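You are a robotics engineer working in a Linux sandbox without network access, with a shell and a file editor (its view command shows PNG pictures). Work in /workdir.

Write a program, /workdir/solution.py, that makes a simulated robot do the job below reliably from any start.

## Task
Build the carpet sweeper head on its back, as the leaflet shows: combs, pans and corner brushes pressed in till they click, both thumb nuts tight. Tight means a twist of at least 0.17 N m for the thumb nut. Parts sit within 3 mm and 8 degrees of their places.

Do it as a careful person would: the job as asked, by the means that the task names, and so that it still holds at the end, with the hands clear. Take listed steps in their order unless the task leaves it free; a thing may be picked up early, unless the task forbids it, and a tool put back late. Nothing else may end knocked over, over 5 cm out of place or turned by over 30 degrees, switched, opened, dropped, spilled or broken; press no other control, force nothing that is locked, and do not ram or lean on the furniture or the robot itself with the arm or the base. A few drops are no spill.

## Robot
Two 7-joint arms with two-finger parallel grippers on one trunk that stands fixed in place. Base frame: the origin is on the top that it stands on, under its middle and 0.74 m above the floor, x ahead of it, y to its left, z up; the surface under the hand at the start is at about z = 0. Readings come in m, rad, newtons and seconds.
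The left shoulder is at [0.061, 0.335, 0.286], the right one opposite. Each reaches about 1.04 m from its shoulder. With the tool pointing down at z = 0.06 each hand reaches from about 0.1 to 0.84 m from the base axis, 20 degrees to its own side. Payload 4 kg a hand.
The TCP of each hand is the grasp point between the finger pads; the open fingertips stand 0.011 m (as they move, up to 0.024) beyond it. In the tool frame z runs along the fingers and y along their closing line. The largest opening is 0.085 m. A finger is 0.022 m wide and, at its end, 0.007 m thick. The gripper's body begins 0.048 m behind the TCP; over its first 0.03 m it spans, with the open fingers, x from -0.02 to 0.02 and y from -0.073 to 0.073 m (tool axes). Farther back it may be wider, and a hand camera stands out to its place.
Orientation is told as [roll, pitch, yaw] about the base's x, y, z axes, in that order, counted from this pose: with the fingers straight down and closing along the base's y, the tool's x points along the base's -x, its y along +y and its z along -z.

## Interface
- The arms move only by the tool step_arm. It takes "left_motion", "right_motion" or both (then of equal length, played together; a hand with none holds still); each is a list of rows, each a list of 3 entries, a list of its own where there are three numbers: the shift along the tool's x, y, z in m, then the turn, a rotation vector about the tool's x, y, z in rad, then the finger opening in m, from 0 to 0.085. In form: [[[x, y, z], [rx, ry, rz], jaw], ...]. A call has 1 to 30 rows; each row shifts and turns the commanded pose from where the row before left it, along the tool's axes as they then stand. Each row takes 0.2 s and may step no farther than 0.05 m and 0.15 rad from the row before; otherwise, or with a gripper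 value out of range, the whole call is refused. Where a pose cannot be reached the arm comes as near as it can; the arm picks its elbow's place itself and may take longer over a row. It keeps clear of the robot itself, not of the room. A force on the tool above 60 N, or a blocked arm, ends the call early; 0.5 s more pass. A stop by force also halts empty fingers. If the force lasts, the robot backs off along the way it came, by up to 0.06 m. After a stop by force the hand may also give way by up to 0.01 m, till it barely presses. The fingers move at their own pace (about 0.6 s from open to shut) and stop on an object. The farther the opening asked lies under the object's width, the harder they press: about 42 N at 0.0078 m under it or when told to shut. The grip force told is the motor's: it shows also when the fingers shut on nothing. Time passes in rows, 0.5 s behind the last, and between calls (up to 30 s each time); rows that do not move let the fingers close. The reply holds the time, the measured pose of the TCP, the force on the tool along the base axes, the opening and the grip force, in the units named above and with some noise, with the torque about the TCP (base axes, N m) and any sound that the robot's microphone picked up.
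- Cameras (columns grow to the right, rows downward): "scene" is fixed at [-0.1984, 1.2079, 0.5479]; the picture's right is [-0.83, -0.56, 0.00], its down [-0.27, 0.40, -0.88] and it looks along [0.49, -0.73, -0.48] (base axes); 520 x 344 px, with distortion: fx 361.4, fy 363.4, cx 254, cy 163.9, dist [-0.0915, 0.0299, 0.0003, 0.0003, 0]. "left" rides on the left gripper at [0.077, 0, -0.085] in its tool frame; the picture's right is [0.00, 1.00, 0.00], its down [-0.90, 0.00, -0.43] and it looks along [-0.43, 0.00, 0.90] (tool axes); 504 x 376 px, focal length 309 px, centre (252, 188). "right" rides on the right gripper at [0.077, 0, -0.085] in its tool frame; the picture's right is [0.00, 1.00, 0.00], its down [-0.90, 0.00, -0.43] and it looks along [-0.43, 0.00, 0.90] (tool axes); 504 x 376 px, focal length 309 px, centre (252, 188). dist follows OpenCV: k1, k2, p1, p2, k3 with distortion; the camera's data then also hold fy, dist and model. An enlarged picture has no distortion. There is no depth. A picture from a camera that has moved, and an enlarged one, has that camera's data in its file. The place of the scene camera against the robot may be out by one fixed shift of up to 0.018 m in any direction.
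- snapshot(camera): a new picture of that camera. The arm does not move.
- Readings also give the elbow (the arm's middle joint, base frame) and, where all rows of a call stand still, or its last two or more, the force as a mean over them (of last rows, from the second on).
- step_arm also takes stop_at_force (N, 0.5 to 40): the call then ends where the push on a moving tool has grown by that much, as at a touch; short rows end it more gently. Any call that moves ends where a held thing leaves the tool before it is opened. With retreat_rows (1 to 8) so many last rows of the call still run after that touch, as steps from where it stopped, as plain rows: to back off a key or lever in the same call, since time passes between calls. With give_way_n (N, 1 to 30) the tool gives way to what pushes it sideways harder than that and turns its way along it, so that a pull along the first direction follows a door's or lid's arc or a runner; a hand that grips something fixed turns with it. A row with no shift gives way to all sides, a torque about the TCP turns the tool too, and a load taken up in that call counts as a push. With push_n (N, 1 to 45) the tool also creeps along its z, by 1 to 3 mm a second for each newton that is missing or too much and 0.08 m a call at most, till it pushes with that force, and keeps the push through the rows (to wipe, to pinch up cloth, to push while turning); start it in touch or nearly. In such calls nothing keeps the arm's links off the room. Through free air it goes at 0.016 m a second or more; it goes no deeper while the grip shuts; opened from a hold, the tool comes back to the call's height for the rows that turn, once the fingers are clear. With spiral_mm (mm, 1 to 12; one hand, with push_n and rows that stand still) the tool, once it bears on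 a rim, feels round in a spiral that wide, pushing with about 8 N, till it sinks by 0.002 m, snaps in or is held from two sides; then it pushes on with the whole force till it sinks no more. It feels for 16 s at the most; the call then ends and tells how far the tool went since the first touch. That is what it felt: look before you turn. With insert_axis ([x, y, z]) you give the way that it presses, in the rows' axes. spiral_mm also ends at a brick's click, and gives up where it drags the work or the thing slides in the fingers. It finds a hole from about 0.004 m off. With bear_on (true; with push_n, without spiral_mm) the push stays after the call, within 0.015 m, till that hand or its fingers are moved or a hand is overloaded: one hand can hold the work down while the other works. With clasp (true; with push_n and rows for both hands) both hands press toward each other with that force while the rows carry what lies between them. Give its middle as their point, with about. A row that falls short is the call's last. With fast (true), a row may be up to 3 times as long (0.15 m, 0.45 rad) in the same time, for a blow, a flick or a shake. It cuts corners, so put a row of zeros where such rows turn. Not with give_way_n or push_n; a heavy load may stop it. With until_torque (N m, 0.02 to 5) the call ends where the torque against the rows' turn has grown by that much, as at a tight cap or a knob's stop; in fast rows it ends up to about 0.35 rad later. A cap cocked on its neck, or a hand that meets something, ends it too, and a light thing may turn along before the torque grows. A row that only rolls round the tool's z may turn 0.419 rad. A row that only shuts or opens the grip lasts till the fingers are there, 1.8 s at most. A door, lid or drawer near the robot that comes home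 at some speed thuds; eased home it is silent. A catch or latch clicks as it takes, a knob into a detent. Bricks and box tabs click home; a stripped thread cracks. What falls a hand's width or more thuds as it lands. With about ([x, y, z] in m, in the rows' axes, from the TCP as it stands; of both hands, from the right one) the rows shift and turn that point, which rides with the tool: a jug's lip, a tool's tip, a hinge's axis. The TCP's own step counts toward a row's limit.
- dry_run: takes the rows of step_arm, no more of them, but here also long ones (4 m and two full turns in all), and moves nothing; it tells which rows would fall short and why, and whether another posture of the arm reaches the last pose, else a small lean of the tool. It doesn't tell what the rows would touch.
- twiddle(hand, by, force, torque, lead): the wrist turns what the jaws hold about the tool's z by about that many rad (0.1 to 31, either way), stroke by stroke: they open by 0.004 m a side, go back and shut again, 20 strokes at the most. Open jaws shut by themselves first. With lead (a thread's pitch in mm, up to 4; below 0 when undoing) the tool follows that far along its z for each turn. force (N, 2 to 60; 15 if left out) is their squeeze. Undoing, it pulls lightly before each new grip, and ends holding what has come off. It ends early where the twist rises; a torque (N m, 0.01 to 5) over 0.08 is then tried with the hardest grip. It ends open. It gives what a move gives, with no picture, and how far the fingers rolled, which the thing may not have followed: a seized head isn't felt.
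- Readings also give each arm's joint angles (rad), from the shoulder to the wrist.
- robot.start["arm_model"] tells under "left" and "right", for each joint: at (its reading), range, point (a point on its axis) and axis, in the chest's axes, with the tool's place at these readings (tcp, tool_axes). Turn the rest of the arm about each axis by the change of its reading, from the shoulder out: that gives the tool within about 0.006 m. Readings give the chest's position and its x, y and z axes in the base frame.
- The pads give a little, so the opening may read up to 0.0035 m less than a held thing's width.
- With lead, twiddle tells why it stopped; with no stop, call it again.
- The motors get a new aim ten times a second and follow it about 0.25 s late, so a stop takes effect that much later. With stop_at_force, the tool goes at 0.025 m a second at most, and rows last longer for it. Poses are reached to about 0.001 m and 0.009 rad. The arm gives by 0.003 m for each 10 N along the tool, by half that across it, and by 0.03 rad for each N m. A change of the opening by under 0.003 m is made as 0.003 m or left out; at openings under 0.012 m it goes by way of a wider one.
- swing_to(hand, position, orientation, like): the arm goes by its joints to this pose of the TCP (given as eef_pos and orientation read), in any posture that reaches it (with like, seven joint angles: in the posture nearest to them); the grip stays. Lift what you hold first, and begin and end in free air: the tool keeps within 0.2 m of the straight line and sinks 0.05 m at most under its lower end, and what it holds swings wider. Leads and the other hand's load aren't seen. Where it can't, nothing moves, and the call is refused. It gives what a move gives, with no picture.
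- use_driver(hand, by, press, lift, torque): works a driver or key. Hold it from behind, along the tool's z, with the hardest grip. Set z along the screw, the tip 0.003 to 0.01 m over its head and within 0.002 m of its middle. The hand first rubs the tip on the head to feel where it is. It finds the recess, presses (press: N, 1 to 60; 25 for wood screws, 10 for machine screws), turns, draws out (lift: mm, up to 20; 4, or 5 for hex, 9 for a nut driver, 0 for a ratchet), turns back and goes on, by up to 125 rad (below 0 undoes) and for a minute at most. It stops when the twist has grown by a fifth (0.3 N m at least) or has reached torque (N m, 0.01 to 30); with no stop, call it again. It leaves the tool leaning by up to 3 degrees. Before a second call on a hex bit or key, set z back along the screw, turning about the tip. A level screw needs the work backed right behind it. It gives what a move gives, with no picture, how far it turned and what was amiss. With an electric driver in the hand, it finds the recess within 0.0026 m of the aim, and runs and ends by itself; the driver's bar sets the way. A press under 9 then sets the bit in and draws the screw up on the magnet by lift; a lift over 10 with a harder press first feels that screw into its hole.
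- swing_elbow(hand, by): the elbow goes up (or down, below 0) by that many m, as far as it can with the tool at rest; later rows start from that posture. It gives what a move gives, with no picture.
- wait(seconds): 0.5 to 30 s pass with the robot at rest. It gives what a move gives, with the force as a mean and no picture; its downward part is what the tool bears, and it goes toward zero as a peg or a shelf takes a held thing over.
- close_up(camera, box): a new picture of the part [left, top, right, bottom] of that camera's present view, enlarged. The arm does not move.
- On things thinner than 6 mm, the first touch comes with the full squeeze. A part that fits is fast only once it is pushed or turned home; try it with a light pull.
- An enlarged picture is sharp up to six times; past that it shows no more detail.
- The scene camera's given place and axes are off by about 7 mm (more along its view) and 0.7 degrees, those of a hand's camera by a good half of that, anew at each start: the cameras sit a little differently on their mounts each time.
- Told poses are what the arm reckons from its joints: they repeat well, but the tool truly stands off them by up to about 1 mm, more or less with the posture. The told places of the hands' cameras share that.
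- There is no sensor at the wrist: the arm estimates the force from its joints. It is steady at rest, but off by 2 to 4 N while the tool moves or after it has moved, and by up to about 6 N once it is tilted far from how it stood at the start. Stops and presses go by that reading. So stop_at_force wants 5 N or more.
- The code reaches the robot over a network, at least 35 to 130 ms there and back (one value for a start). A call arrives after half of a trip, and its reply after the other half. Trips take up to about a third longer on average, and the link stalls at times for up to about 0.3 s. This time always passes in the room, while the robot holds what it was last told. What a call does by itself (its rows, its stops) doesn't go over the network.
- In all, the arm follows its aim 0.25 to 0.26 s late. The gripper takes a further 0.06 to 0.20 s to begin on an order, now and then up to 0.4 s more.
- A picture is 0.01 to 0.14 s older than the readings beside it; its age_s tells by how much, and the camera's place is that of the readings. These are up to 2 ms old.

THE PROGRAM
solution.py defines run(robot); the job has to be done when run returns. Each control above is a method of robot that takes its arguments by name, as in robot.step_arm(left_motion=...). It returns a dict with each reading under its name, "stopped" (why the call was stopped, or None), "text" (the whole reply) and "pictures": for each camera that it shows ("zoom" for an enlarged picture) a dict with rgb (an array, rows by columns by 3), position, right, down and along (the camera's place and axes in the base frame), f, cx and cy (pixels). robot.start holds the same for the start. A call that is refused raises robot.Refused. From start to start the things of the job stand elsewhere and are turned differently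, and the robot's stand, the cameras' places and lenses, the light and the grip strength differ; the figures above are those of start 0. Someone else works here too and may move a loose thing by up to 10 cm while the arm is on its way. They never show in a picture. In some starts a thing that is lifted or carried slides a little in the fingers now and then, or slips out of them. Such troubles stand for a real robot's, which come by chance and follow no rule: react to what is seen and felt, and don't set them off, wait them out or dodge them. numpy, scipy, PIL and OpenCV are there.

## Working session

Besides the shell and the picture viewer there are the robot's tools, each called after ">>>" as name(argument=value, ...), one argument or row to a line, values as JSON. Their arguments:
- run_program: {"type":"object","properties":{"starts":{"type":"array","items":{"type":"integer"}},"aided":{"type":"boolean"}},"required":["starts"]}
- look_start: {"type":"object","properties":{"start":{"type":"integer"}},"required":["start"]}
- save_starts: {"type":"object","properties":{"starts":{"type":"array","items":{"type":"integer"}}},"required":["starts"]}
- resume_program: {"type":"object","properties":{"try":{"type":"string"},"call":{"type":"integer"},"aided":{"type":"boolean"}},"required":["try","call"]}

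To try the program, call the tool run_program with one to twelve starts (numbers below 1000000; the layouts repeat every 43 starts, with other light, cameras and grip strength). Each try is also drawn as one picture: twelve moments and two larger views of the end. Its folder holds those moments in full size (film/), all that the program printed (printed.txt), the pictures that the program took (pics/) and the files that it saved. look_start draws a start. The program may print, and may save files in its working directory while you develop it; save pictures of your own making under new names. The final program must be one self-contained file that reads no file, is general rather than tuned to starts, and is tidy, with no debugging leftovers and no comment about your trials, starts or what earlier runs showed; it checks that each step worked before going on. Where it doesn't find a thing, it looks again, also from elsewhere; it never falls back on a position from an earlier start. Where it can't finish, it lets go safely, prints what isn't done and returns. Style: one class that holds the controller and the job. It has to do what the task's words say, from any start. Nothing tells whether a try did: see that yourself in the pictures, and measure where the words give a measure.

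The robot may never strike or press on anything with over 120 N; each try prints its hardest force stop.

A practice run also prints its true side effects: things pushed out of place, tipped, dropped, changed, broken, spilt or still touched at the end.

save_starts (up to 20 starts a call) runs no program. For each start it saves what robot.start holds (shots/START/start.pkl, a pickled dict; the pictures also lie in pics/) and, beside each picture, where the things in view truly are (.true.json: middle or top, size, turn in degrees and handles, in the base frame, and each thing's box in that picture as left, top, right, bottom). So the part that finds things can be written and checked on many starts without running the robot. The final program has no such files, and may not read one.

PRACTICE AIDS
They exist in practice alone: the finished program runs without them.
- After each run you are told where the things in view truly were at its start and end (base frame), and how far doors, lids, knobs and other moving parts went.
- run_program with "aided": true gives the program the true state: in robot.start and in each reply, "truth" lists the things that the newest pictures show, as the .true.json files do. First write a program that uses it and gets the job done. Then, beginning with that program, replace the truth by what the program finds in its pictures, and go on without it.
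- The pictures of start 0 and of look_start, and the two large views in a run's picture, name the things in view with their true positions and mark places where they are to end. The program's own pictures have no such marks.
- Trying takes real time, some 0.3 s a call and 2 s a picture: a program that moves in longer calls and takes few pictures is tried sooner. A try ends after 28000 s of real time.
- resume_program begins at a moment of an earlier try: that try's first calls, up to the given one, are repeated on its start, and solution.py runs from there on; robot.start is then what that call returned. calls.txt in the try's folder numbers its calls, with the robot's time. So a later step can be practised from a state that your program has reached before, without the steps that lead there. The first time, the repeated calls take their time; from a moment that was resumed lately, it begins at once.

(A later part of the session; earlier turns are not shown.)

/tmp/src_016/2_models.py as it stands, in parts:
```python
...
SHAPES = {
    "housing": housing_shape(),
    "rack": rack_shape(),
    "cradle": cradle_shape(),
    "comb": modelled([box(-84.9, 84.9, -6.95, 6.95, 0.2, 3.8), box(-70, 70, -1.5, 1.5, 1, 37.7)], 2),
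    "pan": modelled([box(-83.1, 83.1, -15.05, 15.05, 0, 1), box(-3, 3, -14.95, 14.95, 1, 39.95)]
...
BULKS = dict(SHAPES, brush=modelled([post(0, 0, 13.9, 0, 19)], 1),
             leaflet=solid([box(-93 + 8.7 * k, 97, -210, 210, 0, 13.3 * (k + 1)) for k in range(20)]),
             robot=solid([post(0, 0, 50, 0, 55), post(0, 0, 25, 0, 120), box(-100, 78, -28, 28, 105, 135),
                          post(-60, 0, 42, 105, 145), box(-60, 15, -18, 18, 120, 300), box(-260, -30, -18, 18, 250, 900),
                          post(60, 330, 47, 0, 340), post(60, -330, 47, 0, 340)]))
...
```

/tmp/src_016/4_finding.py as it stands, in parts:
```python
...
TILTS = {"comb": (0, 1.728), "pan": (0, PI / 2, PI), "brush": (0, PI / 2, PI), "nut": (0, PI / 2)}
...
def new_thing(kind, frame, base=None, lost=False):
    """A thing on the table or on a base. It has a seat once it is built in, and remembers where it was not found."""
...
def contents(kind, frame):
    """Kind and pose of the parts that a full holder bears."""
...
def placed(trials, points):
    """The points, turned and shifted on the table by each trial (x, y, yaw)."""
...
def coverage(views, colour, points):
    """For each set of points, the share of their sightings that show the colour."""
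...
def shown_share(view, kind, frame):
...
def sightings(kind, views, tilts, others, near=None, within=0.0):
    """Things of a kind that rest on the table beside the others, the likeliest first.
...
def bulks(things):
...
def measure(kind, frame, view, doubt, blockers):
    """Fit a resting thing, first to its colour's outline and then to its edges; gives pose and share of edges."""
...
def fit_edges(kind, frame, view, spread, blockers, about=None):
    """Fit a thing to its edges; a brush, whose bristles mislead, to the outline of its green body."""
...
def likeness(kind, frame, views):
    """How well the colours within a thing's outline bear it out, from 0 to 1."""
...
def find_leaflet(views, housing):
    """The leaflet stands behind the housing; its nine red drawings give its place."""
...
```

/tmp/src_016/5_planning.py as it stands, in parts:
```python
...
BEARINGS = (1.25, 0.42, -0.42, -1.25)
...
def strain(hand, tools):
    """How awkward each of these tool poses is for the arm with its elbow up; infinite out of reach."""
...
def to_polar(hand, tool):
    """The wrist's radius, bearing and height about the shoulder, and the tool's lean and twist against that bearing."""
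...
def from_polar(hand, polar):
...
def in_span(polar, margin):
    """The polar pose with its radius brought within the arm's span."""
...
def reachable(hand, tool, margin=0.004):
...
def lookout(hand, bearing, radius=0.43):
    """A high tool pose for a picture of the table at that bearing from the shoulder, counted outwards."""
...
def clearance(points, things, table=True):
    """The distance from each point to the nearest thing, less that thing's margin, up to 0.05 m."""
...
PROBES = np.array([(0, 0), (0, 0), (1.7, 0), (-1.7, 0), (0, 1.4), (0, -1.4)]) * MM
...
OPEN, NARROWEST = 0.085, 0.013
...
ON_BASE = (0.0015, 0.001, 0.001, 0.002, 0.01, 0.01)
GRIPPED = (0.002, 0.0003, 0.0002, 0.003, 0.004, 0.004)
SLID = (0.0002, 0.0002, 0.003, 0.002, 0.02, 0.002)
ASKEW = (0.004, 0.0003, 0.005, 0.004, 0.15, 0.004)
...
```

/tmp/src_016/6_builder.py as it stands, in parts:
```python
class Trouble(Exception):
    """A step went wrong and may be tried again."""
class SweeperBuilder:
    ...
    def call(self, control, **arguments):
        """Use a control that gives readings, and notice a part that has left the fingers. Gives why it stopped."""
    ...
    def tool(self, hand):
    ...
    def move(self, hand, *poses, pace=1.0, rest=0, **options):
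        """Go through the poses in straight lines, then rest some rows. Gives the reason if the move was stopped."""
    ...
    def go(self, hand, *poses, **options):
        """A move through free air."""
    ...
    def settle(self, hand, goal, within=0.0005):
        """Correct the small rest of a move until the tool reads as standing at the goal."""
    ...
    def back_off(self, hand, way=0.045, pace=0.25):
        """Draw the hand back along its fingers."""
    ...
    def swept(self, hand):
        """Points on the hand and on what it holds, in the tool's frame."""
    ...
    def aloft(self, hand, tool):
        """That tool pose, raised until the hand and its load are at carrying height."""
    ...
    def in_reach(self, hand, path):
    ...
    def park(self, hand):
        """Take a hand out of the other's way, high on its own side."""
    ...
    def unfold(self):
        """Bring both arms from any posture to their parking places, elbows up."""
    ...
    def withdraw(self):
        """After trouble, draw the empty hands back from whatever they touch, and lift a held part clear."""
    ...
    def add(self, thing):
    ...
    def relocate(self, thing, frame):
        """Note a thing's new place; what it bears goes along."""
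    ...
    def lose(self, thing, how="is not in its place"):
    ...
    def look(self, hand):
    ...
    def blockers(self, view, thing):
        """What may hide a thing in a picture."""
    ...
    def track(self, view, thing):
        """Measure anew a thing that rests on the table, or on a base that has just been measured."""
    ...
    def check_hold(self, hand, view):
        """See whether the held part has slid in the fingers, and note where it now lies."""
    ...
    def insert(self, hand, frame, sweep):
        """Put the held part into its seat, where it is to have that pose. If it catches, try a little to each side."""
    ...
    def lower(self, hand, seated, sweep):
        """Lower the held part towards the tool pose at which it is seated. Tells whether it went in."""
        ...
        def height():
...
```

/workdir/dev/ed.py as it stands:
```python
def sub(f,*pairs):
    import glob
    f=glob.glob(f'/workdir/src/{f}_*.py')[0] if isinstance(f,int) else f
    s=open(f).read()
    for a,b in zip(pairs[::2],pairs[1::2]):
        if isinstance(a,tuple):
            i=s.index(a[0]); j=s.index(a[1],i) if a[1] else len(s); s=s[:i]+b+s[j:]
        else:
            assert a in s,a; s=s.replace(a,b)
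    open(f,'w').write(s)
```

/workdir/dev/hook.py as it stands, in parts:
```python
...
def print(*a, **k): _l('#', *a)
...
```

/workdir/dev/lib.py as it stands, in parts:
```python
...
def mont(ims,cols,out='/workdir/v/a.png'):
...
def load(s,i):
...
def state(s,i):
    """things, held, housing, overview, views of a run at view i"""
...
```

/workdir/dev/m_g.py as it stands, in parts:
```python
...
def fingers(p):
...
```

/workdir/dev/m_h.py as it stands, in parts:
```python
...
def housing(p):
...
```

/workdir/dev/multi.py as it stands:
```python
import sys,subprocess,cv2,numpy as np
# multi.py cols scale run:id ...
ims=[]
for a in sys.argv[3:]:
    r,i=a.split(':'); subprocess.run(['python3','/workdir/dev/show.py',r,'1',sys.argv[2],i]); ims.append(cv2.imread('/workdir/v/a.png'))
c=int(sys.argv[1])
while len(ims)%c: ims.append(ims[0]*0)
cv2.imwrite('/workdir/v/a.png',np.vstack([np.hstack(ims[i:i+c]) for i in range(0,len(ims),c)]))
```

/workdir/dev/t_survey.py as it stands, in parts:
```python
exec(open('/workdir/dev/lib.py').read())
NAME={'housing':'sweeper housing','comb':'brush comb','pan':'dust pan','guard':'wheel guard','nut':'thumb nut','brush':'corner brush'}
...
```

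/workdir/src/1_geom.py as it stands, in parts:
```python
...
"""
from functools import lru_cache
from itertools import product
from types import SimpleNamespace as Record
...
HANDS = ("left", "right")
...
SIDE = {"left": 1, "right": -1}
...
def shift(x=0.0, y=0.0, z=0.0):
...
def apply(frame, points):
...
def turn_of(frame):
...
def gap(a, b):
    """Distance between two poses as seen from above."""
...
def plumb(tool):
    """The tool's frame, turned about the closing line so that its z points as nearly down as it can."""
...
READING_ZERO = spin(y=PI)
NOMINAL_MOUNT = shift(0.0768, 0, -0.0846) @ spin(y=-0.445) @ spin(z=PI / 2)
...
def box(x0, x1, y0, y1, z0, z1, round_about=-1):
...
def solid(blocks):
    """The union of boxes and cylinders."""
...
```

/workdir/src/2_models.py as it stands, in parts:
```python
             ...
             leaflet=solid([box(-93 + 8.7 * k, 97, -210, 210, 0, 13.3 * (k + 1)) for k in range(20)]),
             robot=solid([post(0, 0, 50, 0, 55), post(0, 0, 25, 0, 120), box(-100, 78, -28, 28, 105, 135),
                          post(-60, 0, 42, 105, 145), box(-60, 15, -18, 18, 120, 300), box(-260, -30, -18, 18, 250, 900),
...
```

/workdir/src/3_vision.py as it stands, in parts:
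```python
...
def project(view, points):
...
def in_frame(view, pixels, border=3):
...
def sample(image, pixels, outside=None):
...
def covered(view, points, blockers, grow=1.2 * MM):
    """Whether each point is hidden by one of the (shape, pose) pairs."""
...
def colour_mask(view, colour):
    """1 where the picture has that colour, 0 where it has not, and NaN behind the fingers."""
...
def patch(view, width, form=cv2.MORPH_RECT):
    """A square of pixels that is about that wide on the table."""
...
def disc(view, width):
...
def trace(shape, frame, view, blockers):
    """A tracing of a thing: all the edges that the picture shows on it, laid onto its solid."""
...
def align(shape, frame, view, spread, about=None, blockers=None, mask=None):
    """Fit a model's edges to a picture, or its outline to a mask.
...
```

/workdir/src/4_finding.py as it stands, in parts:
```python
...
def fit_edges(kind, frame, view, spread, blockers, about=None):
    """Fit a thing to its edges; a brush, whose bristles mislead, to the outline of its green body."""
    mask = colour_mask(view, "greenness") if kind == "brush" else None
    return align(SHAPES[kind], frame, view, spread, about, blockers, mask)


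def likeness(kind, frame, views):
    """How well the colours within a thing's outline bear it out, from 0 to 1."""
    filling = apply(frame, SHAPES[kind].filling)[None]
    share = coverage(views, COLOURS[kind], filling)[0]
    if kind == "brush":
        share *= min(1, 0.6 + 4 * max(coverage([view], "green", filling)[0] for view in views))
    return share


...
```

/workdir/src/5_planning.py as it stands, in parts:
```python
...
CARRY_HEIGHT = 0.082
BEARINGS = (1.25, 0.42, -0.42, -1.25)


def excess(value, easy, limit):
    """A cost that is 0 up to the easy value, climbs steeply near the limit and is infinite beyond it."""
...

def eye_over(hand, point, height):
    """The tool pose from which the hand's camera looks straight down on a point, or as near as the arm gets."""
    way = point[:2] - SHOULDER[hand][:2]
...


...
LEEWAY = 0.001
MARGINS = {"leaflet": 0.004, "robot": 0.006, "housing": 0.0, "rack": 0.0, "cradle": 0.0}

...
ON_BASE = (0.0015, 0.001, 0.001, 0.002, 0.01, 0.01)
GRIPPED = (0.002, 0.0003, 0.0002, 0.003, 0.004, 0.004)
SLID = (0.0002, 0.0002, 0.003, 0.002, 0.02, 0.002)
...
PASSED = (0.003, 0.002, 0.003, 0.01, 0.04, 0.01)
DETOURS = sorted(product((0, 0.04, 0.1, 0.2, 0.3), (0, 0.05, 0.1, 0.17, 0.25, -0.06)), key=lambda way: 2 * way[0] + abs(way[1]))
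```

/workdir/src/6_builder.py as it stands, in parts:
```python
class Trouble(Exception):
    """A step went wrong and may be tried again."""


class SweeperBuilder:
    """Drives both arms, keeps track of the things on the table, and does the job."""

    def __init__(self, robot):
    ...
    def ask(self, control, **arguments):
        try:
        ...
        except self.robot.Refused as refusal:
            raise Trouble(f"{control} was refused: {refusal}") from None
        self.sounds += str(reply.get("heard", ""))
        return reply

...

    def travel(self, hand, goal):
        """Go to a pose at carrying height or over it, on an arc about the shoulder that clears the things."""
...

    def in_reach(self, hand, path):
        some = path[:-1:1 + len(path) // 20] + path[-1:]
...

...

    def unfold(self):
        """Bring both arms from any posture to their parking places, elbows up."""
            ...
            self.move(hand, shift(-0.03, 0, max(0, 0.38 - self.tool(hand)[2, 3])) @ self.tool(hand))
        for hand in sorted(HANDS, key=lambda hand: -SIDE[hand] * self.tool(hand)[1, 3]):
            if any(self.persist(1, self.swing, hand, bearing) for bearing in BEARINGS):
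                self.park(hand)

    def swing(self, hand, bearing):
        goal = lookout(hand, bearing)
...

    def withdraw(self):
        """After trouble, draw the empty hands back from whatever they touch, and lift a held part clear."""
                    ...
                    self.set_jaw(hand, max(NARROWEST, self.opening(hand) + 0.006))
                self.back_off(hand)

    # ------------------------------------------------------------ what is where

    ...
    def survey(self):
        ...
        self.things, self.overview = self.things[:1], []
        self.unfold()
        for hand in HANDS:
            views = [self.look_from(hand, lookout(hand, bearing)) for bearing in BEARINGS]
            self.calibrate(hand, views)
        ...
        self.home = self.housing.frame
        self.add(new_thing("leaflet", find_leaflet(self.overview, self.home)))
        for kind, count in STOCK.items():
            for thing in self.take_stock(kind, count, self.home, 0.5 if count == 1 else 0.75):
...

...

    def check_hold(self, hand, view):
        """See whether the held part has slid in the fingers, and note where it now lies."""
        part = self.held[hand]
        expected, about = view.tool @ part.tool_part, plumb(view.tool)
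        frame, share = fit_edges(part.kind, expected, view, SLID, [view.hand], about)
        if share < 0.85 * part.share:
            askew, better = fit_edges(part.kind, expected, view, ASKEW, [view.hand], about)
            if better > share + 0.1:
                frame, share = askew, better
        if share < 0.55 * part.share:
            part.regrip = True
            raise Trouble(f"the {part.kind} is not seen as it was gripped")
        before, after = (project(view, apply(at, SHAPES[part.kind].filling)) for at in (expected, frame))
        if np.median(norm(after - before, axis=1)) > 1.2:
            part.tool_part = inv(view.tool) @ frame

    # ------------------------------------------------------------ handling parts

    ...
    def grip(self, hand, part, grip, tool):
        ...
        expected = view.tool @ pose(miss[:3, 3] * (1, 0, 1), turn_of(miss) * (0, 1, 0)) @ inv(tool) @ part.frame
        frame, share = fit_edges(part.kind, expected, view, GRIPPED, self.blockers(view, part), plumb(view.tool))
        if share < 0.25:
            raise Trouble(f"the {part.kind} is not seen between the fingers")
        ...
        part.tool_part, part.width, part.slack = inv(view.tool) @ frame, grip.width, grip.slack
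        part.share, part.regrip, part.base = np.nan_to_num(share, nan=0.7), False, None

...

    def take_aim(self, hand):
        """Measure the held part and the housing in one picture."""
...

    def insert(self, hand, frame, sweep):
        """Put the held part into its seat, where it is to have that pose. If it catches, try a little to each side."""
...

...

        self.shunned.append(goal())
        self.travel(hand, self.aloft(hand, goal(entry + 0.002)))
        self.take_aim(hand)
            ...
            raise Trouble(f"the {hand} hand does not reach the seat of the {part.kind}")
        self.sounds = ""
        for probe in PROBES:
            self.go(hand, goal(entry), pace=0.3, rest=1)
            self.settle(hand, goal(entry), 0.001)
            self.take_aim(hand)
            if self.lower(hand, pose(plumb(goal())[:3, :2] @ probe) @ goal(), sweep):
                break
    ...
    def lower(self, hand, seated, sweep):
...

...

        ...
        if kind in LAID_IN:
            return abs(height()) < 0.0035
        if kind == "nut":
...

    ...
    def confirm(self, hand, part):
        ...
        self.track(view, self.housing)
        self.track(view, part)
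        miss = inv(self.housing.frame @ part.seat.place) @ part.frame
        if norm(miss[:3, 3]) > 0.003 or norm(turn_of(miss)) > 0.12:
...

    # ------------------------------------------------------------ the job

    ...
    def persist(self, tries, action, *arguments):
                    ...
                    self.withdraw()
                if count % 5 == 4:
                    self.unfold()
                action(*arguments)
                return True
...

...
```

View /workdir/v/a.png

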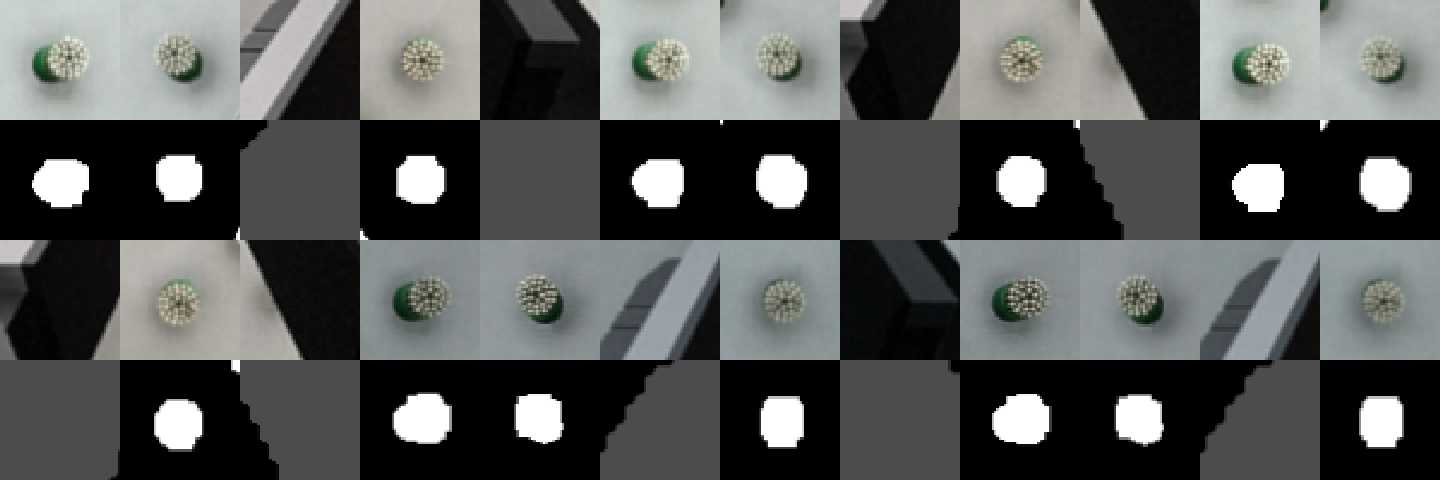

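```bash
cd /workdir; cat > /tmp/e.py <<'EOF'
import sys; sys.path.insert(0,'/workdir/dev')
from ed import sub
sub(4, ('''    """Fit a thing to its edges; a brush''', "def likeness("), '''    """Fit a thing to its edges; a brush to the outline of its green body or, where its tufts hide that, to theirs."""
    if kind != "brush":
        return align(SHAPES[kind], frame, view, spread, about, blockers)
    eye = apply(inv(frame), view.camera[:3, 3])
    shape, colour = (BULKS[kind], "tufted") if eye[2] > 0.96 * norm(eye) else (SHAPES[kind], "greenness")
    return align(shape, frame, view, spread, about, blockers, colour_mask(view, colour))


''')
sub(2, '''             robot=solid(''', '''             wall=solid([box(115, 400, -1500, 1500, 0, 1000)]),
             robot=solid(''')
sub(5, 'MARGINS = {"leaflet": 0.004,', 'MARGINS = {"leaflet": 0.004, "wall": 0.004,',
"GRIPPED = (0.002, 0.0003", "STAYED = (0.0007, 0.0007, 0.0003, 0.002, 0.002, 0.005)\nGRIPPED = (0.0008, 0.0003",
("DETOURS = ", None), '',
"def eye_over(", '''def route(hand, start, goal, rise, inward, *asides):
    """Tool poses from start to goal: up and inwards, round the shoulder, then out and down again."""
    a, b = to_polar(hand, start), to_polar(hand, goal)
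    corners = [in_span(np.r_[end[0] - inward, end[1] + aside / end[0], max(a[2], b[2]) + rise, end[3:]], 0.012)
               for end, aside in zip((a, b), asides)]
    for here, there in zip([a] + corners, corners + [b]):
        change = there - here
        count = max(norm(change[:3] * (1, max(here[0], there[0]), 1)) / 0.042, norm(change[3:]) / 0.12)
        for t in np.linspace(0, 1, int(count + 0.9) + 1)[1:]:
            yield from_polar(hand, here + t * change)


def in_sight(tool, points):
    """The share of the points that lie in the hand camera's field of view."""
    local = apply(inv(tool @ NOMINAL_MOUNT), points)
    return np.mean((np.abs(local[:, :2]) < local[:, 2:] * (0.78, 0.58)).all(1))


def eye_over(''',
"BEARINGS = (1.25, 0.42, -0.42, -1.25)\n", '''BEARINGS = (1.25, 0.42, -0.42, -1.25)
DETOURS = sorted(product((0, 0.04, 0.1, 0.2, 0.3), (0, 0.05, 0.1, 0.17, 0.25, -0.06), (0, 0.07, -0.07), (0, 0.07, -0.07)),
                 key=lambda detour: np.abs(detour) @ (2, 1, 1, 1))
''')
sub(6, ("    def travel(", "    def in_reach("), '''    def room(self, hand, tool):
        """How far the hand and its load would be from the nearest thing."""
        return clearance(apply(tool, self.swept(hand)), self.placed()).min()

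    def clear_paths(self, hand, goal):
        """Ways to the goal, at carrying height or over it, that clear the things; the shortest first."""
        start = self.aloft(hand, self.tool(hand))
        needed = min(0.015, self.room(hand, start) - 0.002, self.room(hand, goal) - 0.002)
        for detour in DETOURS:
            path = [start] + [self.aloft(hand, tool) for tool in route(hand, start, goal, *detour)][:-1]
            if all(self.room(hand, tool) > needed for tool in path[::3] + path[1::3] + path[2::3]):
                yield path + [goal]

    def travel(self, hand, goal):
        """Go to a pose through free air. If the arm has wound itself up, unfold it first."""
        if not self.held[hand]:
            self.jaw[hand] = OPEN
        for wound in (False, True):
            if wound:
                self.unfold(hand)
            for path in islice(self.clear_paths(hand, goal), 6):
                if self.in_reach(hand, path):
                    return self.go(hand, *path, rest=1)
        raise Trouble(f"the {hand} hand has no clear way")

''',
("    def unfold(", "    def withdraw("), '''    def unfold(self, hand):
        """Raise a hand and swing its arm from any posture to a lookout on its own side, elbow up."""
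        self.move(hand, shift(-0.03, 0, max(0, 0.38 - self.tool(hand)[2, 3])) @ self.tool(hand))
        here = SIDE[hand] * to_polar(hand, self.tool(hand))[1]
        for bearing in sorted(BEARINGS, key=lambda bearing: abs(bearing - here - 0.8) if self.housing else -bearing):
            goal = lookout(hand, bearing)
            orientation = Rotation.from_matrix((goal @ inv(READING_ZERO))[:3, :3]).as_euler("xyz")
            with suppress(Refusal):
                return self.call("swing_to", hand=hand, position=goal[:3, 3].tolist(), orientation=orientation.tolist(),
                                 like=[-SIDE[hand] * bearing, 0.1, 0, 1.6, 0, 1.0, 0])
        raise Trouble(f"the {hand} arm can't be unfolded")

''',
'''    """A step went wrong and may be tried again."""
''', '''    """A step went wrong and may be tried again."""


class Refusal(Trouble):
    """The robot refused a call."""
''',
'raise Trouble(f"{control} was refused', 'raise Refusal(f"{control} was refused',
'''                self.back_off(hand)

    # ------------------------------------------------------------ what is where''', '''                self.move(hand, reachable(hand, self.tool(hand) @ shift(z=-0.045), 0), pace=0.25, stop_at_force=20)

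    # ------------------------------------------------------------ what is where''',
'''        self.unfold()
        for hand in HANDS:
''', '''        for hand in sorted(HANDS, key=lambda hand: -SIDE[hand] * self.tool(hand)[1, 3]):
            self.unfold(hand)
            self.park(hand)
        for hand in HANDS:
''',
'''        self.add(new_thing("leaflet", find_leaflet(self.overview, self.home)))
''', '''        leaflet = self.add(new_thing("leaflet", find_leaflet(self.overview, self.home)))
        self.add(new_thing("wall", shift(x=leaflet.frame[0, 3])))
''',
'''                if count % 5 == 4:
                    self.unfold()
''', '',
("    def check_hold(", "    # ------------------------------------------------------------ handling parts"), '''    def check_hold(self, hand, view):
        """See by its tracing whether the held part has slid in the fingers, and note where it now lies."""
        part = self.held[hand]
        expected, about = view.tool @ part.tool_part, plumb(view.tool)
        frame, share = align(part.tracing, expected, view, SLID, about)
        if share < 0.7:
            askew, better = align(part.tracing, expected, view, ASKEW, about)
            if better > share + 0.08:
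                frame, share = askew, better
        if share < 0.35:
            part.regrip = True
            raise Trouble(f"the {part.kind} is not seen as it was gripped")
        part.tool_part = inv(view.tool) @ frame

''',
'''        frame, share = fit_edges(part.kind, expected, view, GRIPPED, self.blockers(view, part), plumb(view.tool))
''', '''        blockers = self.blockers(view, part)
        frame, share = fit_edges(part.kind, expected, view, GRIPPED, blockers, plumb(view.tool))
''',
"part.share, part.regrip, part.base = np.nan_to_num(share, nan=0.7), False, None", "part.tracing, part.regrip, part.base = trace(BULKS[part.kind], frame, view, blockers), False, None",
("    def take_aim(", "    def insert("), '''    def overlook(self, hand, tool):
        """A free pose a little over that one from which the camera sees the most of the housing."""
        points = apply(self.housing.frame, SHAPES["housing"].points[::8])
        poses = [shift(x, y, z) @ tool for x, y, z in product((0, -0.04, 0.04), (0, -0.04, 0.04), (0.07, 0.04))]
        poses.sort(key=lambda over: gap(over, tool) + 0.01 * strain(hand, over) - in_sight(over, points))
        return next((over for over in poses if strain(hand, over) < np.inf and self.room(hand, over) > 0.012), tool)

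    def take_aim(self, hand, entry):
        """Find the housing from above, come down to the entry pose, and measure part and housing in one picture."""
        self.travel(hand, self.overlook(hand, self.aloft(hand, entry())))
        view = self.look(hand)
        self.check_hold(hand, view)
        self.track(view, self.housing)
        self.go(hand, self.aloft(hand, entry()), entry(), pace=0.4, rest=1)
        self.settle(hand, entry(), 0.001)
        view = self.look(hand)
        self.check_hold(hand, view)
        frame, share = fit_edges("housing", self.housing.frame, view, STAYED, self.blockers(view, self.housing))
        if share < 0.35:
            raise Trouble("the housing is not where it just was")
        self.relocate(self.housing, frame)

''',
('''        self.travel(hand, self.aloft(hand, goal(entry + 0.002)))''', '''            if self.lower('''), '''        self.sounds = ""
        for probe in PROBES:
            self.take_aim(hand, lambda: goal(entry))
            if not self.in_reach(hand, [goal()]):
                raise Trouble(f"the {hand} hand does not reach the seat of the {part.kind}")
''',
"return abs(height()) < 0.0035", "return abs(height()) < 0.0023",
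('''        self.track(view, part)
        miss = ''', "    # ------------------------------------------------------------ the job"), '''        frame, share = fit_edges(part.kind, part.frame, view, ON_BASE, self.blockers(view, part), part.frame)
        miss = inv(part.frame) @ frame
        if share < 0.3 or norm(miss[:3, 3]) > 0.003 or norm(turn_of(miss)) > 0.12:
            self.lose(part, "does not lie in its seat")

''')
sub(1, "from functools import lru_cache\nfrom itertools import product", "from contextlib import suppress\nfrom functools import lru_cache\nfrom itertools import islice, product")
EOF
python3 /tmp/e.py; export OMP_NUM_THREADS=1; python3 dev/t_survey.py brush 016 > /tmp/a.txt & python3 dev/t_survey.py brush 015 > /tmp/b.txt; wait; cat /tmp/a.txt /tmp/b.txt | awk '{s=$1; for(i=3;i<=NF;i++){split($i,a,"/"); s=s" "a[1]} print s}'; cat dev/layouts.py | head -20
```

```text
016_start0 0.67 0.60 0.43 0.33
016_start1 0.75 0.66 0.66 0.33
016_start10 0.63 0.62 0.46 0.38
016_start11 0.76 0.68 0.63 0.49 0.45
016_start13 0.93 0.75 0.69 0.51
016_start2 0.68 0.38 0.37
016_start21 0.72 0.63 0.63 0.53 0.43
016_start3 0.74 0.62 0.59 0.51 0.44 0.40
016_start38 0.81 0.76 0.75 0.73
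016_start6 0.63 0.63 0.61 0.41
016_start8 0.67 0.59 0.40 0.35
016_start9 0.78 0.64 0.64 0.57
015_start1 0.78 0.65 0.61 0.38
015_start2 0.63 0.53 0.42
015_start35 0.69 0.63 0.56 0.45
015_start38 0.76 0.74 0.70 0.47
015_start5 0.77 0.73 0.36 0.34
015_start7 0.75 0.44 0.37 0.37 0.32
exec(open('/workdir/dev/lib.py').read())
import json
KIND={'sweeper housing':'housing','brush comb':'comb','dust pan':'pan','wheel guard':'guard','thumb nut':'nut','corner brush':'brush','sweeper wheel':'wheel','brush roller':'roller'}
def tframe(t):
    k=KIND[t['name']]; c=np.array(t['centre']); yaw=np.radians(t['yaw'])
    if k=='comb' and t['tilt']>45: return pose((c[0],c[1],0),(0,0,yaw))@resting('comb',1.728)
    z=c[2] if k in('wheel','roller') else c[2]-t['size'][2]/2
    return pose((c[0],c[1],0 if abs(z)<.0012 else z),(0,0,yaw))
def layout(s):
    tr={}
    for f in glob.glob(f'/workdir/shots/{s}/pics/*.true.json'):
        tr.update({(t['name'],tuple(t['centre'])):t for t in json.load(open(f))['things'] if t['name'] in KIND})
    T=[Record(kind=KIND[t['name']],frame=tframe(t)) for t in tr.values()]
    for k,h,n in(('wheel','rack',4),('roller','cradle',2)):
        P=[t.frame for t in T if t.kind==k]
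        if len(P)==n: F=P[0].copy(); F[:3,3]=np.mean([p[:3,3] for p in P],0)*[1,1,0]; T.append(Record(kind=h,frame=F))
    return T+[Record(kind='robot',frame=np.eye(4))]
```

```bash
cd /workdir; cat > /tmp/e.py <<'EOF'
import sys; sys.path.insert(0,'/workdir/dev')
from ed import sub
sub(3, "        return cv2.morphologyEx(np.uint8(speckle & pale), cv2.MORPH_OPEN, patch(view, 0.014))", "        return cv2.erode(cv2.morphologyEx(np.uint8(speckle & pale), cv2.MORPH_OPEN, disc(view, 0.016)), disc(view, 0))")
sub(4, ('''            view = max(views, key=lambda view: shown_share''', "def measure("), '''            shown = [shown_share(view, kind, frame) for view in views]
            fits = [measure(kind, frame, view, 2.5, [view.hand] + [(SHAPES[part], at) for part, at in contents(kind, frame)])
                    for view, share in zip(views, shown) if share >= 0.9 * max(shown)]
            frame, quality = max(fits, key=lambda fit: np.nan_to_num(fit[1]))
            yield Record(kind=kind, frame=frame, quality=np.nan_to_num(quality) * likeness(kind, frame, views))


''')
EOF
python3 /tmp/e.py; export OMP_NUM_THREADS=1; python3 dev/t_survey.py brush 016 > /tmp/a.txt & python3 dev/t_survey.py brush 015 > /tmp/b.txt; wait; cat /tmp/a.txt /tmp/b.txt | awk '{s=$1; for(i=3;i<=NF;i++){split($i,a,"/"); s=s" "a[1]} print s}'
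```

```text
016_start0 0.79 0.72 0.71 0.59
016_start1 0.82 0.76 0.66 0.64 0.37 0.35
016_start10 0.83 0.75 0.67 0.50 0.33 0.31
016_start11 0.89 0.84 0.77 0.74 0.39 0.34
016_start13 0.99 0.90 0.68 0.57
016_start2 0.87 0.69 0.43 0.36 0.31
016_start21 0.78 0.77 0.76 0.63
016_start3 0.85 0.78 0.77 0.75 0.30
016_start38 0.80 0.79 0.76 0.70
016_start6 0.85 0.85 0.70 0.66 0.31
016_start8 0.80 0.79 0.78 0.30 0.30
016_start9 0.86 0.78 0.65 0.57 0.33
015_start1 0.78 0.75 0.67 0.67 0.36 0.35
015_start2 0.83 0.78 0.50 0.41
015_start35 0.79 0.74 0.67 0.60
015_start38 0.81 0.81 0.76 0.73
015_start5 0.81 0.76 0.56 0.44 0.39 0.36
015_start7 0.85 0.83 0.80 0.53
```

```bash
cd /workdir; cat > /tmp/t.py <<'EOF'
exec(open('/workdir/dev/lib.py').read())
rows=[]
for run in ('016_start2','016_start8','015_start5','016_start10'):
    S=state(run,9)
    F=sightings('brush',S.overview,[0],[t for t in S.things if t.kind!='brush'],S.home,.75)
    for f in F:
        if f.quality>.56: continue
        fill=apply(f.frame,SHAPES['brush'].filling)[None]; p=f.frame[:3,3]
        vs=[v for v in S.overview if in_frame(v,project(v,p),0)]
        print(run,p[:2].round(3),round(f.quality,2),'cov',[round(float(coverage([v],'tufted',fill)[0]),2) for v in vs],'green',[round(float(coverage([v],'green',fill)[0]),2) for v in vs],'q',[round(float(measure('brush',f.frame,v,1,[v.hand])[1]),2) for v in vs])
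        v=max(vs,key=lambda v:shown_share(v,'brush',f.frame)); c=project(v,p+[0,0,.01])
        cut=lambda a:cv2.resize(cv2.getRectSubPix(np.ascontiguousarray(a),(50,50),tuple(map(float,c))),None,fx=2.4,fy=2.4,interpolation=cv2.INTER_NEAREST)
        g=lambda m:np.repeat(np.clip(np.nan_to_num(m,nan=.3)*255,0,255).astype('u1')[...,None],3,2)
        rows.append(np.vstack([cut(v.rgb[:,:,::-1]),cut(g(colour_mask(v,'tufted')))]))
mont(rows[:24],12)
EOF
python3 /tmp/t.py
```

```text
016_start2 [ 0.35 -0.19] 0.43 cov [1.0, 1.0, 0.0, 1.0, 0.0] green [0.17, 0.07, 0.0, 0.01, 0.0] q [0.81, 0.75, nan, 0.69, nan]
016_start2 [ 0.42 -0.22] 0.36 cov [1.0, 0.98, 0.0, 1.0, 0.0] green [0.2, 0.15, 0.0, 0.0, 0.0] q [0.82, 0.64, nan, 0.6, nan]
016_start2 [0.27 0.81] 0.31 cov [0.9, 0.89] green [0.0, 0.0] q [0.59, 0.22]
016_start8 [0.27 0.81] 0.3 cov [0.89, 0.94] green [0.0, 0.0] q [0.57, 0.24]
016_start8 [ 0.39 -0.12] 0.3 cov [0.96, 0.99, 0.0, 1.0, 0.0] green [0.14, 0.06, 0.0, 0.0, 0.0] q [0.65, 0.76, nan, 0.5, nan]
015_start5 [ 0.41 -0.23] 0.44 cov [1.0, 1.0, 0.0, 1.0, 0.0] green [0.28, 0.17, 0.0, 0.0, 0.0] q [0.89, 0.83, nan, 0.73, nan]
015_start5 [0.22 0.76] 0.39 cov [0.91, 0.93] green [0.0, 0.0] q [0.71, 0.14]
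015_start5 [0.22 0.83] 0.36 cov [0.92, 0.9] green [0.0, 0.0] q [0.66, 0.35]
016_start10 [ 0.13 -0.23] 0.5 cov [1.0, 0.0, 0.0] green [0.01, 0.0, 0.0] q [0.77, nan, nan]
016_start10 [ 0.33 -0.17] 0.33 cov [0.0, 0.0, 0.0, 0.78, 0.0] green [0.0, 0.0, 0.0, 0.0, 0.0] q [0.0, 0.0, nan, 0.71, nan]
016_start10 [0.27 0.78] 0.31 cov [0.91, 0.82] green [0.0, 0.0] q [0.59, 0.19]
```

View /workdir/v/a.png

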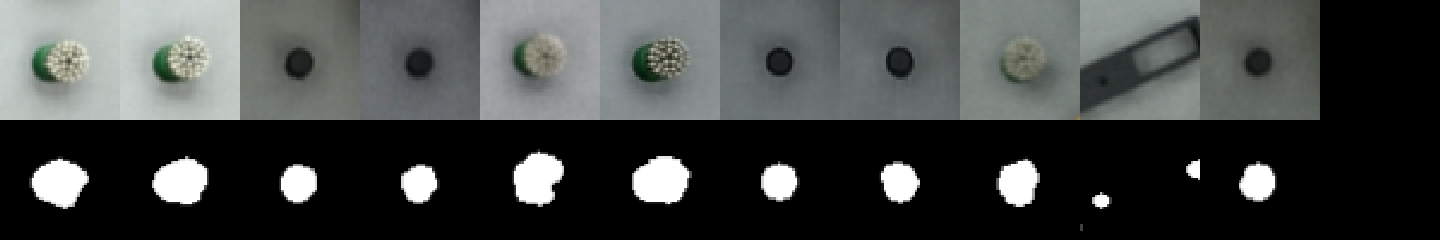

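```bash
cd /workdir; cat > /tmp/e.py <<'EOF'
import sys; sys.path.insert(0,'/workdir/dev')
from ed import sub
sub(4, "    shares = [in_frame(view, project(view, spots)).mean() for view in views]\n", "    shares = [shown_share(view, spots) for view in views]\n",
("def shown_share(", "def sightings("), '''def shown_share(view, points):
    """The share of the points that lie in the picture and not behind the fingers."""
    return np.isfinite(sample(colour_mask(view, "red"), project(view, points)[None], outside=np.nan)).mean()


''',
"shown = [shown_share(view, kind, frame) for view in views]", "shown = [shown_share(view, apply(frame, shape.filling)) for view in views]",
'''for view in views))
    return share''', '''for view in views))
        share *= min(1, 1.3 - coverage(views, "dark", filling)[0])
    return share''')
EOF
python3 /tmp/e.py; sed -i "s/shown_share(v,'brush',f.frame)/shown_share(v,fill[0])/" /tmp/t.py; export OMP_NUM_THREADS=1; for k in brush comb guard nut pan; do python3 dev/t_survey.py $k 016 > /tmp/a.txt & python3 dev/t_survey.py $k 015 > /tmp/b.txt; wait; echo $k; cat /tmp/a.txt /tmp/b.txt | awk -v k=$k '{s=substr($1,10)":"; n=(k=="brush")?6:4; for(i=n;i<=NF&&i<=n+1;i++){split($i,a,"/"); s=s" "a[1]} printf "%s | ", s}'; echo; done
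```

```text
brush
0: 0.65 | 1: 0.67 | 10: 0.52 | 11: 0.74 | 13: 0.57 | 2: 0.69 | 21: 0.76 | 3: 0.75 | 38: 0.72 | 6: 0.67 | 8: 0.75 | 9: 0.65 | 1: 0.66 | 2: 0.78 | 35: 0.67 | 38: 0.72 | 5: 0.76 | 7: 0.73 | 
comb
0: 0.86 | 1: 0.86 | 10: 0.92 | 11: 0.87 | 13: 0.91 | 2: 0.91 0.43 | 21: 0.46 | 3: 0.91 | 38: 0.91 | 6: 0.89 0.44 | 8: 0.81 | 9: 0.88 0.41 | 1: 0.88 | 2: 0.87 0.41 | 35: 0.88 | 38: 0.89 0.30 | 5: 0.92 | 7: 0.95 | 
guard
0: 0.77 | 1: 0.87 | 10: 0.79 | 11: 0.73 | 13: 0.81 | 2: 0.82 | 21: 0.90 | 3: 0.89 | 38: 0.81 | 6: 0.82 | 8: 0.82 | 9: 0.74 | 1: 0.85 | 2: 0.82 | 35: 0.80 | 38: 0.81 0.34 | 5: 0.86 | 7: 0.90 | 
nut
0: 0.60 | 1: 0.68 0.59 | 10: 0.65 0.42 | 11: 0.82 0.59 | 13: 0.85 | 2: 0.83 0.36 | 21: 0.86 0.53 | 3: 0.74 0.44 | 38: 0.69 0.36 | 6: 0.61 0.39 | 8: 0.69 0.58 | 9: 0.86 0.57 | 1: 0.64 0.61 | 2: 0.87 0.40 | 35: 0.61 | 38: 0.71 0.45 | 5: 0.91 | 7: 0.95 0.63 | 
pan
0: 0.90 | 1: 0.88 | 10: 0.73 | 11: 0.84 | 13: 0.84 | 2: 0.90 | 21: 0.89 | 3: 0.87 | 38: 0.91 | 6: 0.88 | 8: 0.83 | 9: 0.86 | 1: 0.94 | 2: 0.92 | 35: 0.86 | 38: 0.89 | 5: 0.87 | 7: 0.89 | 
```

```bash
cd /workdir; cat > /tmp/t.py <<'EOF'
exec(open('/workdir/dev/lib.py').read())
rows=[]
for run,kind in (('016_start1','nut'),('016_start0','nut'),('016_start8','nut'),('015_start7','nut'),('016_start6','nut'),('016_start21','comb')):
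    S=state(run,9)
    F=sightings(kind,S.overview,TILTS[kind] if kind=='comb' else [0],[t for t in S.things if t.kind!=kind],S.home,.75)
    for f in F[1:3]:
        fill=apply(f.frame,SHAPES[kind].filling)[None]; p=f.frame[:3,3]
        vs=[v for v in S.overview if shown_share(v,fill[0])>.3]
        print(run,p[:2].round(3),round(f.quality,2),'cov',[round(float(coverage([v],'yellow',fill)[0]),2) for v in vs],'q',[round(float(measure(kind,f.frame,v,1,[v.hand])[1]),2) for v in vs])
        v=max(vs,key=lambda v:shown_share(v,fill[0])); c=project(v,p+[0,0,.005]); w=50 if kind=='nut' else 120
        cut=lambda a:cv2.resize(cv2.getRectSubPix(np.ascontiguousarray(a),(w,w),tuple(map(float,c))),(120,120),interpolation=cv2.INTER_NEAREST)
        g=lambda m:np.repeat(np.clip(np.nan_to_num(m,nan=.3)*255,0,255).astype('u1')[...,None],3,2)
        rows.append(np.vstack([cut(v.rgb[:,:,::-1]),cut(g(colour_mask(v,'yellow')))]))
mont(rows[:24],len(rows))
EOF
python3 /tmp/t.py
```

```text
016_start1 [ 0.47 -0.4 ] 0.68 cov [0.88] q [0.76]
016_start1 [0.46 0.09] 0.59 cov [1.0, 0.92, 0.97, 0.97, 1.0] q [0.45, 0.61, 0.47, 0.44, 0.49]
016_start0 [0.1  0.23] 0.6 cov [0.84] q [0.7]
016_start8 [0.15 0.08] 0.69 cov [0.69, 0.73, 0.91, 0.83] q [0.76, 0.68, 0.74, 0.84]
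016_start8 [0.44 0.09] 0.58 cov [1.0, 1.0, 1.0, 1.0, 1.0] q [0.32, 0.41, 0.39, 0.43, 0.55]
015_start7 [ 0.55 -0.13] 0.95 cov [0.98, 0.91, 0.89, 1.0, 0.97] q [1.0, 0.93, 0.75, 1.0, 0.96]
015_start7 [0.46 0.48] 0.63 cov [0.78, 1.0, 1.0] q [0.63, 0.43, 0.45]
016_start6 [0.07 0.17] 0.61 cov [0.9, 0.78] q [0.63, 0.67]
016_start6 [0.47 0.22] 0.39 cov [0.68, 0.67, 1.0, 0.57, 0.82] q [0.46, 0.56, 0.44, 0.53, 0.52]
016_start21 [0.46 0.28] 0.46 cov [0.29, 0.83, 0.96, 0.7] q [0.24, 0.59, 0.76, 0.61]
```

View /workdir/v/a.png

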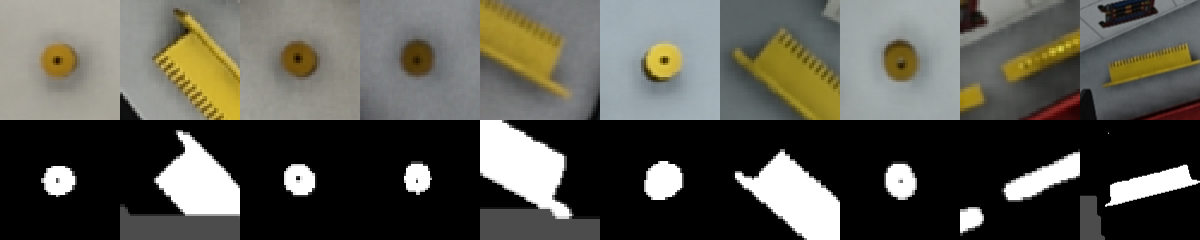

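```bash
cd /workdir; cat > /tmp/e.py <<'EOF'
import sys; sys.path.insert(0,'/workdir/dev')
from ed import sub
sub(4, "    found = [thing for thing in found if not any(overlap(thing, other, -0.002) for other in others)]\n", "    found = [thing for thing in found if stands_free(thing, views, others)]\n",
"def overlap(", '''def stands_free(thing, views, others):
    """Whether a sighting is more than a piece of some other thing."""
    points = apply(thing.frame, SHAPES[thing.kind].filling)
    return not any(overlap(thing, other, -0.002) for other in others) and any(
        shown_share(view, points) - covered(view, points, bulks(others)).mean() > 0.3 for view in views)


def overlap(''')
EOF
python3 /tmp/e.py; python3 dev/brief.py 016_start11 790 834 "view|fit|Trouble|lower" | cut -c1-120 | tail -32; python3 dev/multi.py 3 1 016_start11:129 016_start11:130 016_start11:131 016_start11:132 016_start2:90 016_start1:95
```

```text
c792 view 132 _find/find_again
c797 view 133 _find/find_again
c800 view 134 _find/find_again
c803 view 135 _find/find_again
c806 view 136 _find/find_again
c812 view 137 _find/find_again
c815 view 138 _find/find_again
c818 view 139 _find/find_again
c821 view 140 _find/find_again
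c827 view 141 _find/find_again
c830 view 142 _find/find_again
# Trouble: the brush slipped out of the right hand.
```

View /workdir/v/a.png

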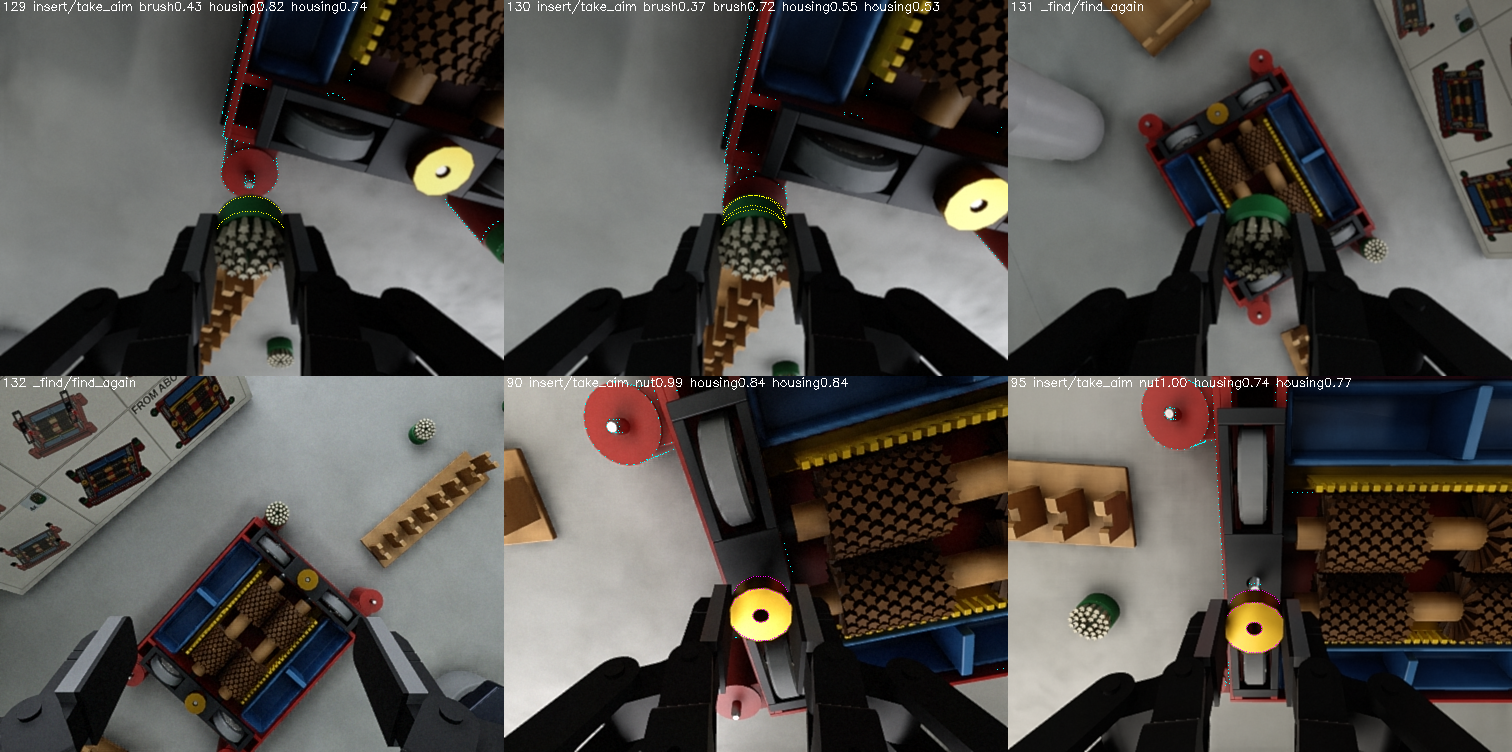

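```bash
cd /workdir; cat > /tmp/e.py <<'EOF'
import sys; sys.path.insert(0,'/workdir/dev')
from ed import sub
sub(3, '''            "red": vivid & ((hue < 14) | (hue > 340)) & (strength > 0.38),\n''', '''            "red": red | (strength > 0.3) & cv2.morphologyEx(np.uint8(red), cv2.MORPH_CLOSE, patch(view, 0.12)),\n''',
"        green = (hue > 75)", "        red = vivid & ((hue < 14) | (hue > 340)) & (strength > 0.38)\n        green = (hue > 75)")
EOF
python3 /tmp/e.py; cat > /tmp/t.py <<'EOF'
exec(open('/workdir/dev/lib.py').read())
for run,ids in (('016_start11',(131,132,133,134,135,136)),):
    S=state(run,130)
    for i in ids:
        v=load(run,i); F=sightings('housing',[v],[0],[t for t in S.things if t is not S.housing and t.base is not S.housing])
        print(i,[(round(f.quality,2),round(gap(f.frame,S.housing.frame)*1e3,1)) for f in F])
EOF
python3 /tmp/t.py;  python3 dev/t_survey.py housing 016 | tr '\n' '|'; echo; python3 dev/brief.py 016_start2 0 9999 "nut|tighten|start_thread" | grep -vE "fit " | cut -c1-330 | head -14; python3 dev/brief.py 016_start1 0 9999 | grep -B8 "did not shut" | cut -c1-150;  python3 dev/brief.py 016_start3 0 9999 | grep -B9 "fell short" | cut -c1-220 | head -12
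```

```text
131 []
132 []
133 []
134 []
135 [(np.float64(0.3), np.float64(27.3))]
136 []
016_start0 1 0.88/1|016_start1 1 0.91/1|016_start10 1 0.94/1|016_start11 1 0.84/1|016_start13 1 0.84/2|016_start2 1 0.87/1|016_start21 1 0.88/1|016_start3 1 0.90/2|016_start38 1 0.85/2|016_start6 1 0.88/1|016_start8 1 0.89/2|016_start9 1 0.91/2|
c452 t622 r _lw/lower/start_thread n22 [256.7 336.3 81.6] F [-0.61, -2.12, 3.5] o23.2 g43
# lower nut True [0.9 0.6 3.1]
c453 t682 r insert/tighten n0 [255. 336.7 78.3] F [-0.25, -0.63, -0.1] o35.2 g0 fingers rolled: 14.661 | strokes: 6
c454 t752 r insert/tighten n0 [255.3 336.6 76.7] F [-0.74, 2.02, 0.29] o35.2 g0 fingers rolled: 15.708 | strokes: 6
c455 t790 r insert/tighten n0 [255.3 337.2 76.1] F [-1.31, 0.9, 0.65] o35.2 g0 fingers rolled: 4.957 | strokes: 4 | stopped: the twist at the wrist rose to the torque asked for
c516 t886 r _lw/lower/start_thread n20 [274. 139.9 84.7] F [-0.86, 1.9, 3.19] o24.8 g43
# lower nut True [1.9 0.9 6.6]
c517 t907 r insert/tighten n0 [272.7 139.3 83.5] F [-2.08, 0.14, 2.56] o0.0 g34 fingers rolled: 2.793 | strokes: 2 | stopped: the grip shut on nothing
c518 t908 r tighten/let_go/set_jaw n2 [272.7 139.3 83.4] F [-1.51, 0.11, 0.28] o30.0 g0
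c519 t910 r tighten/let_go/back_off n5 [272.7 139.7 129.1] F [-0.2, -0.7, -0.2] o30.0 g0
# Trouble: the nut did not come tight.
c544 t943 r _lw/lower/start_thread n24 [272.9 138.4 82.5] F [-1.8, -3.19, 4.84] o23.2 g42
# lower nut True [ 0.8 -0.2 4.2]
c545 t1003 r insert/tighten n0 [270.8 137.8 81.6] F [-0.22, 0.86, -0.03] o35.2 g0 fingers rolled: 15.184 | strokes: 6
   fit nut mask q0.48 [-0.4 1.1 -1.7] [-0. -0. 0.]
   fit nut q0.98 [ 0.1 -0.6 -0. ] [-0. 0. -0.]
   fit nut mask q0.48 [-0.4 1.1 -1.7] [-0. -0. 0.]
   fit nut q0.97 [ 0.1 -0.6 -0. ] [-0. 0. -0.]
c605 t847 r take/grip/feel n9 [ 474. -395.4 24.6] F [-0.5, 2.9, 1.0] o30.0 g0
c606 t848 r take/grip/settle n2 [ 474.1 -396.3 24.7] F [0.3, 1.5, 1.0] o30.0 g0
c607 t849 r take/grip/settle n2 [ 473.5 -396.5 24.7] F [1.2, 2.8, 1.0] o30.0 g0
c608 t850 r take/grip/set_jaw n2 [ 473.5 -396.5 24.7] F [1.36, 2.82, 1.1] o0.0 g35
# Trouble: the fingers did not shut on the nut.
   fit housing q0.94 [ 0.1 -0. 0. ] [-0. 0. 0.1]
   fit housing mask q0.93 [-0.4 -0. 0.2] [ 0.1 -0.1 -0.1]
   fit housing q0.93 [ 0.1 -0. 0. ] [-0. 0. 0.1]
c113 t190 r _lw/lower/settle n4 [226.9 577.7 83.1] F [2.2, 1.5, -0.6] o3.2 g41
c114 t192 r _lw/lower/settle n2 [227.1 576.9 85.7] F [3.1, 1.9, 0.1] o3.2 g41
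c115 t193 r _lw/lower/settle n2 [226.4 576.8 84.4] F [2.8, 2.2, 0.4] o3.2 g41
c116 t194 r _lw/lower/settle n2 [225.8 575.6 83.3] F [2.2, 1.8, 2.1] o3.2 g41
c117 t195 r _lw/lower/settle n2 [225.8 575.6 83.5] F [2.1, 1.7, 1.9] o3.2 g41 right hand out of reach, approached as far as the arm can: row 1 (row 1: joint 4 at its end (1 is at the shoulder); short by 0.004 m and 0.017
c118 t196 r _lw/lower/settle n2 [225.8 575.6 83.5] F [2.1, 1.8, 2.1] o3.2 g41
# Trouble: the right hand fell short.
```

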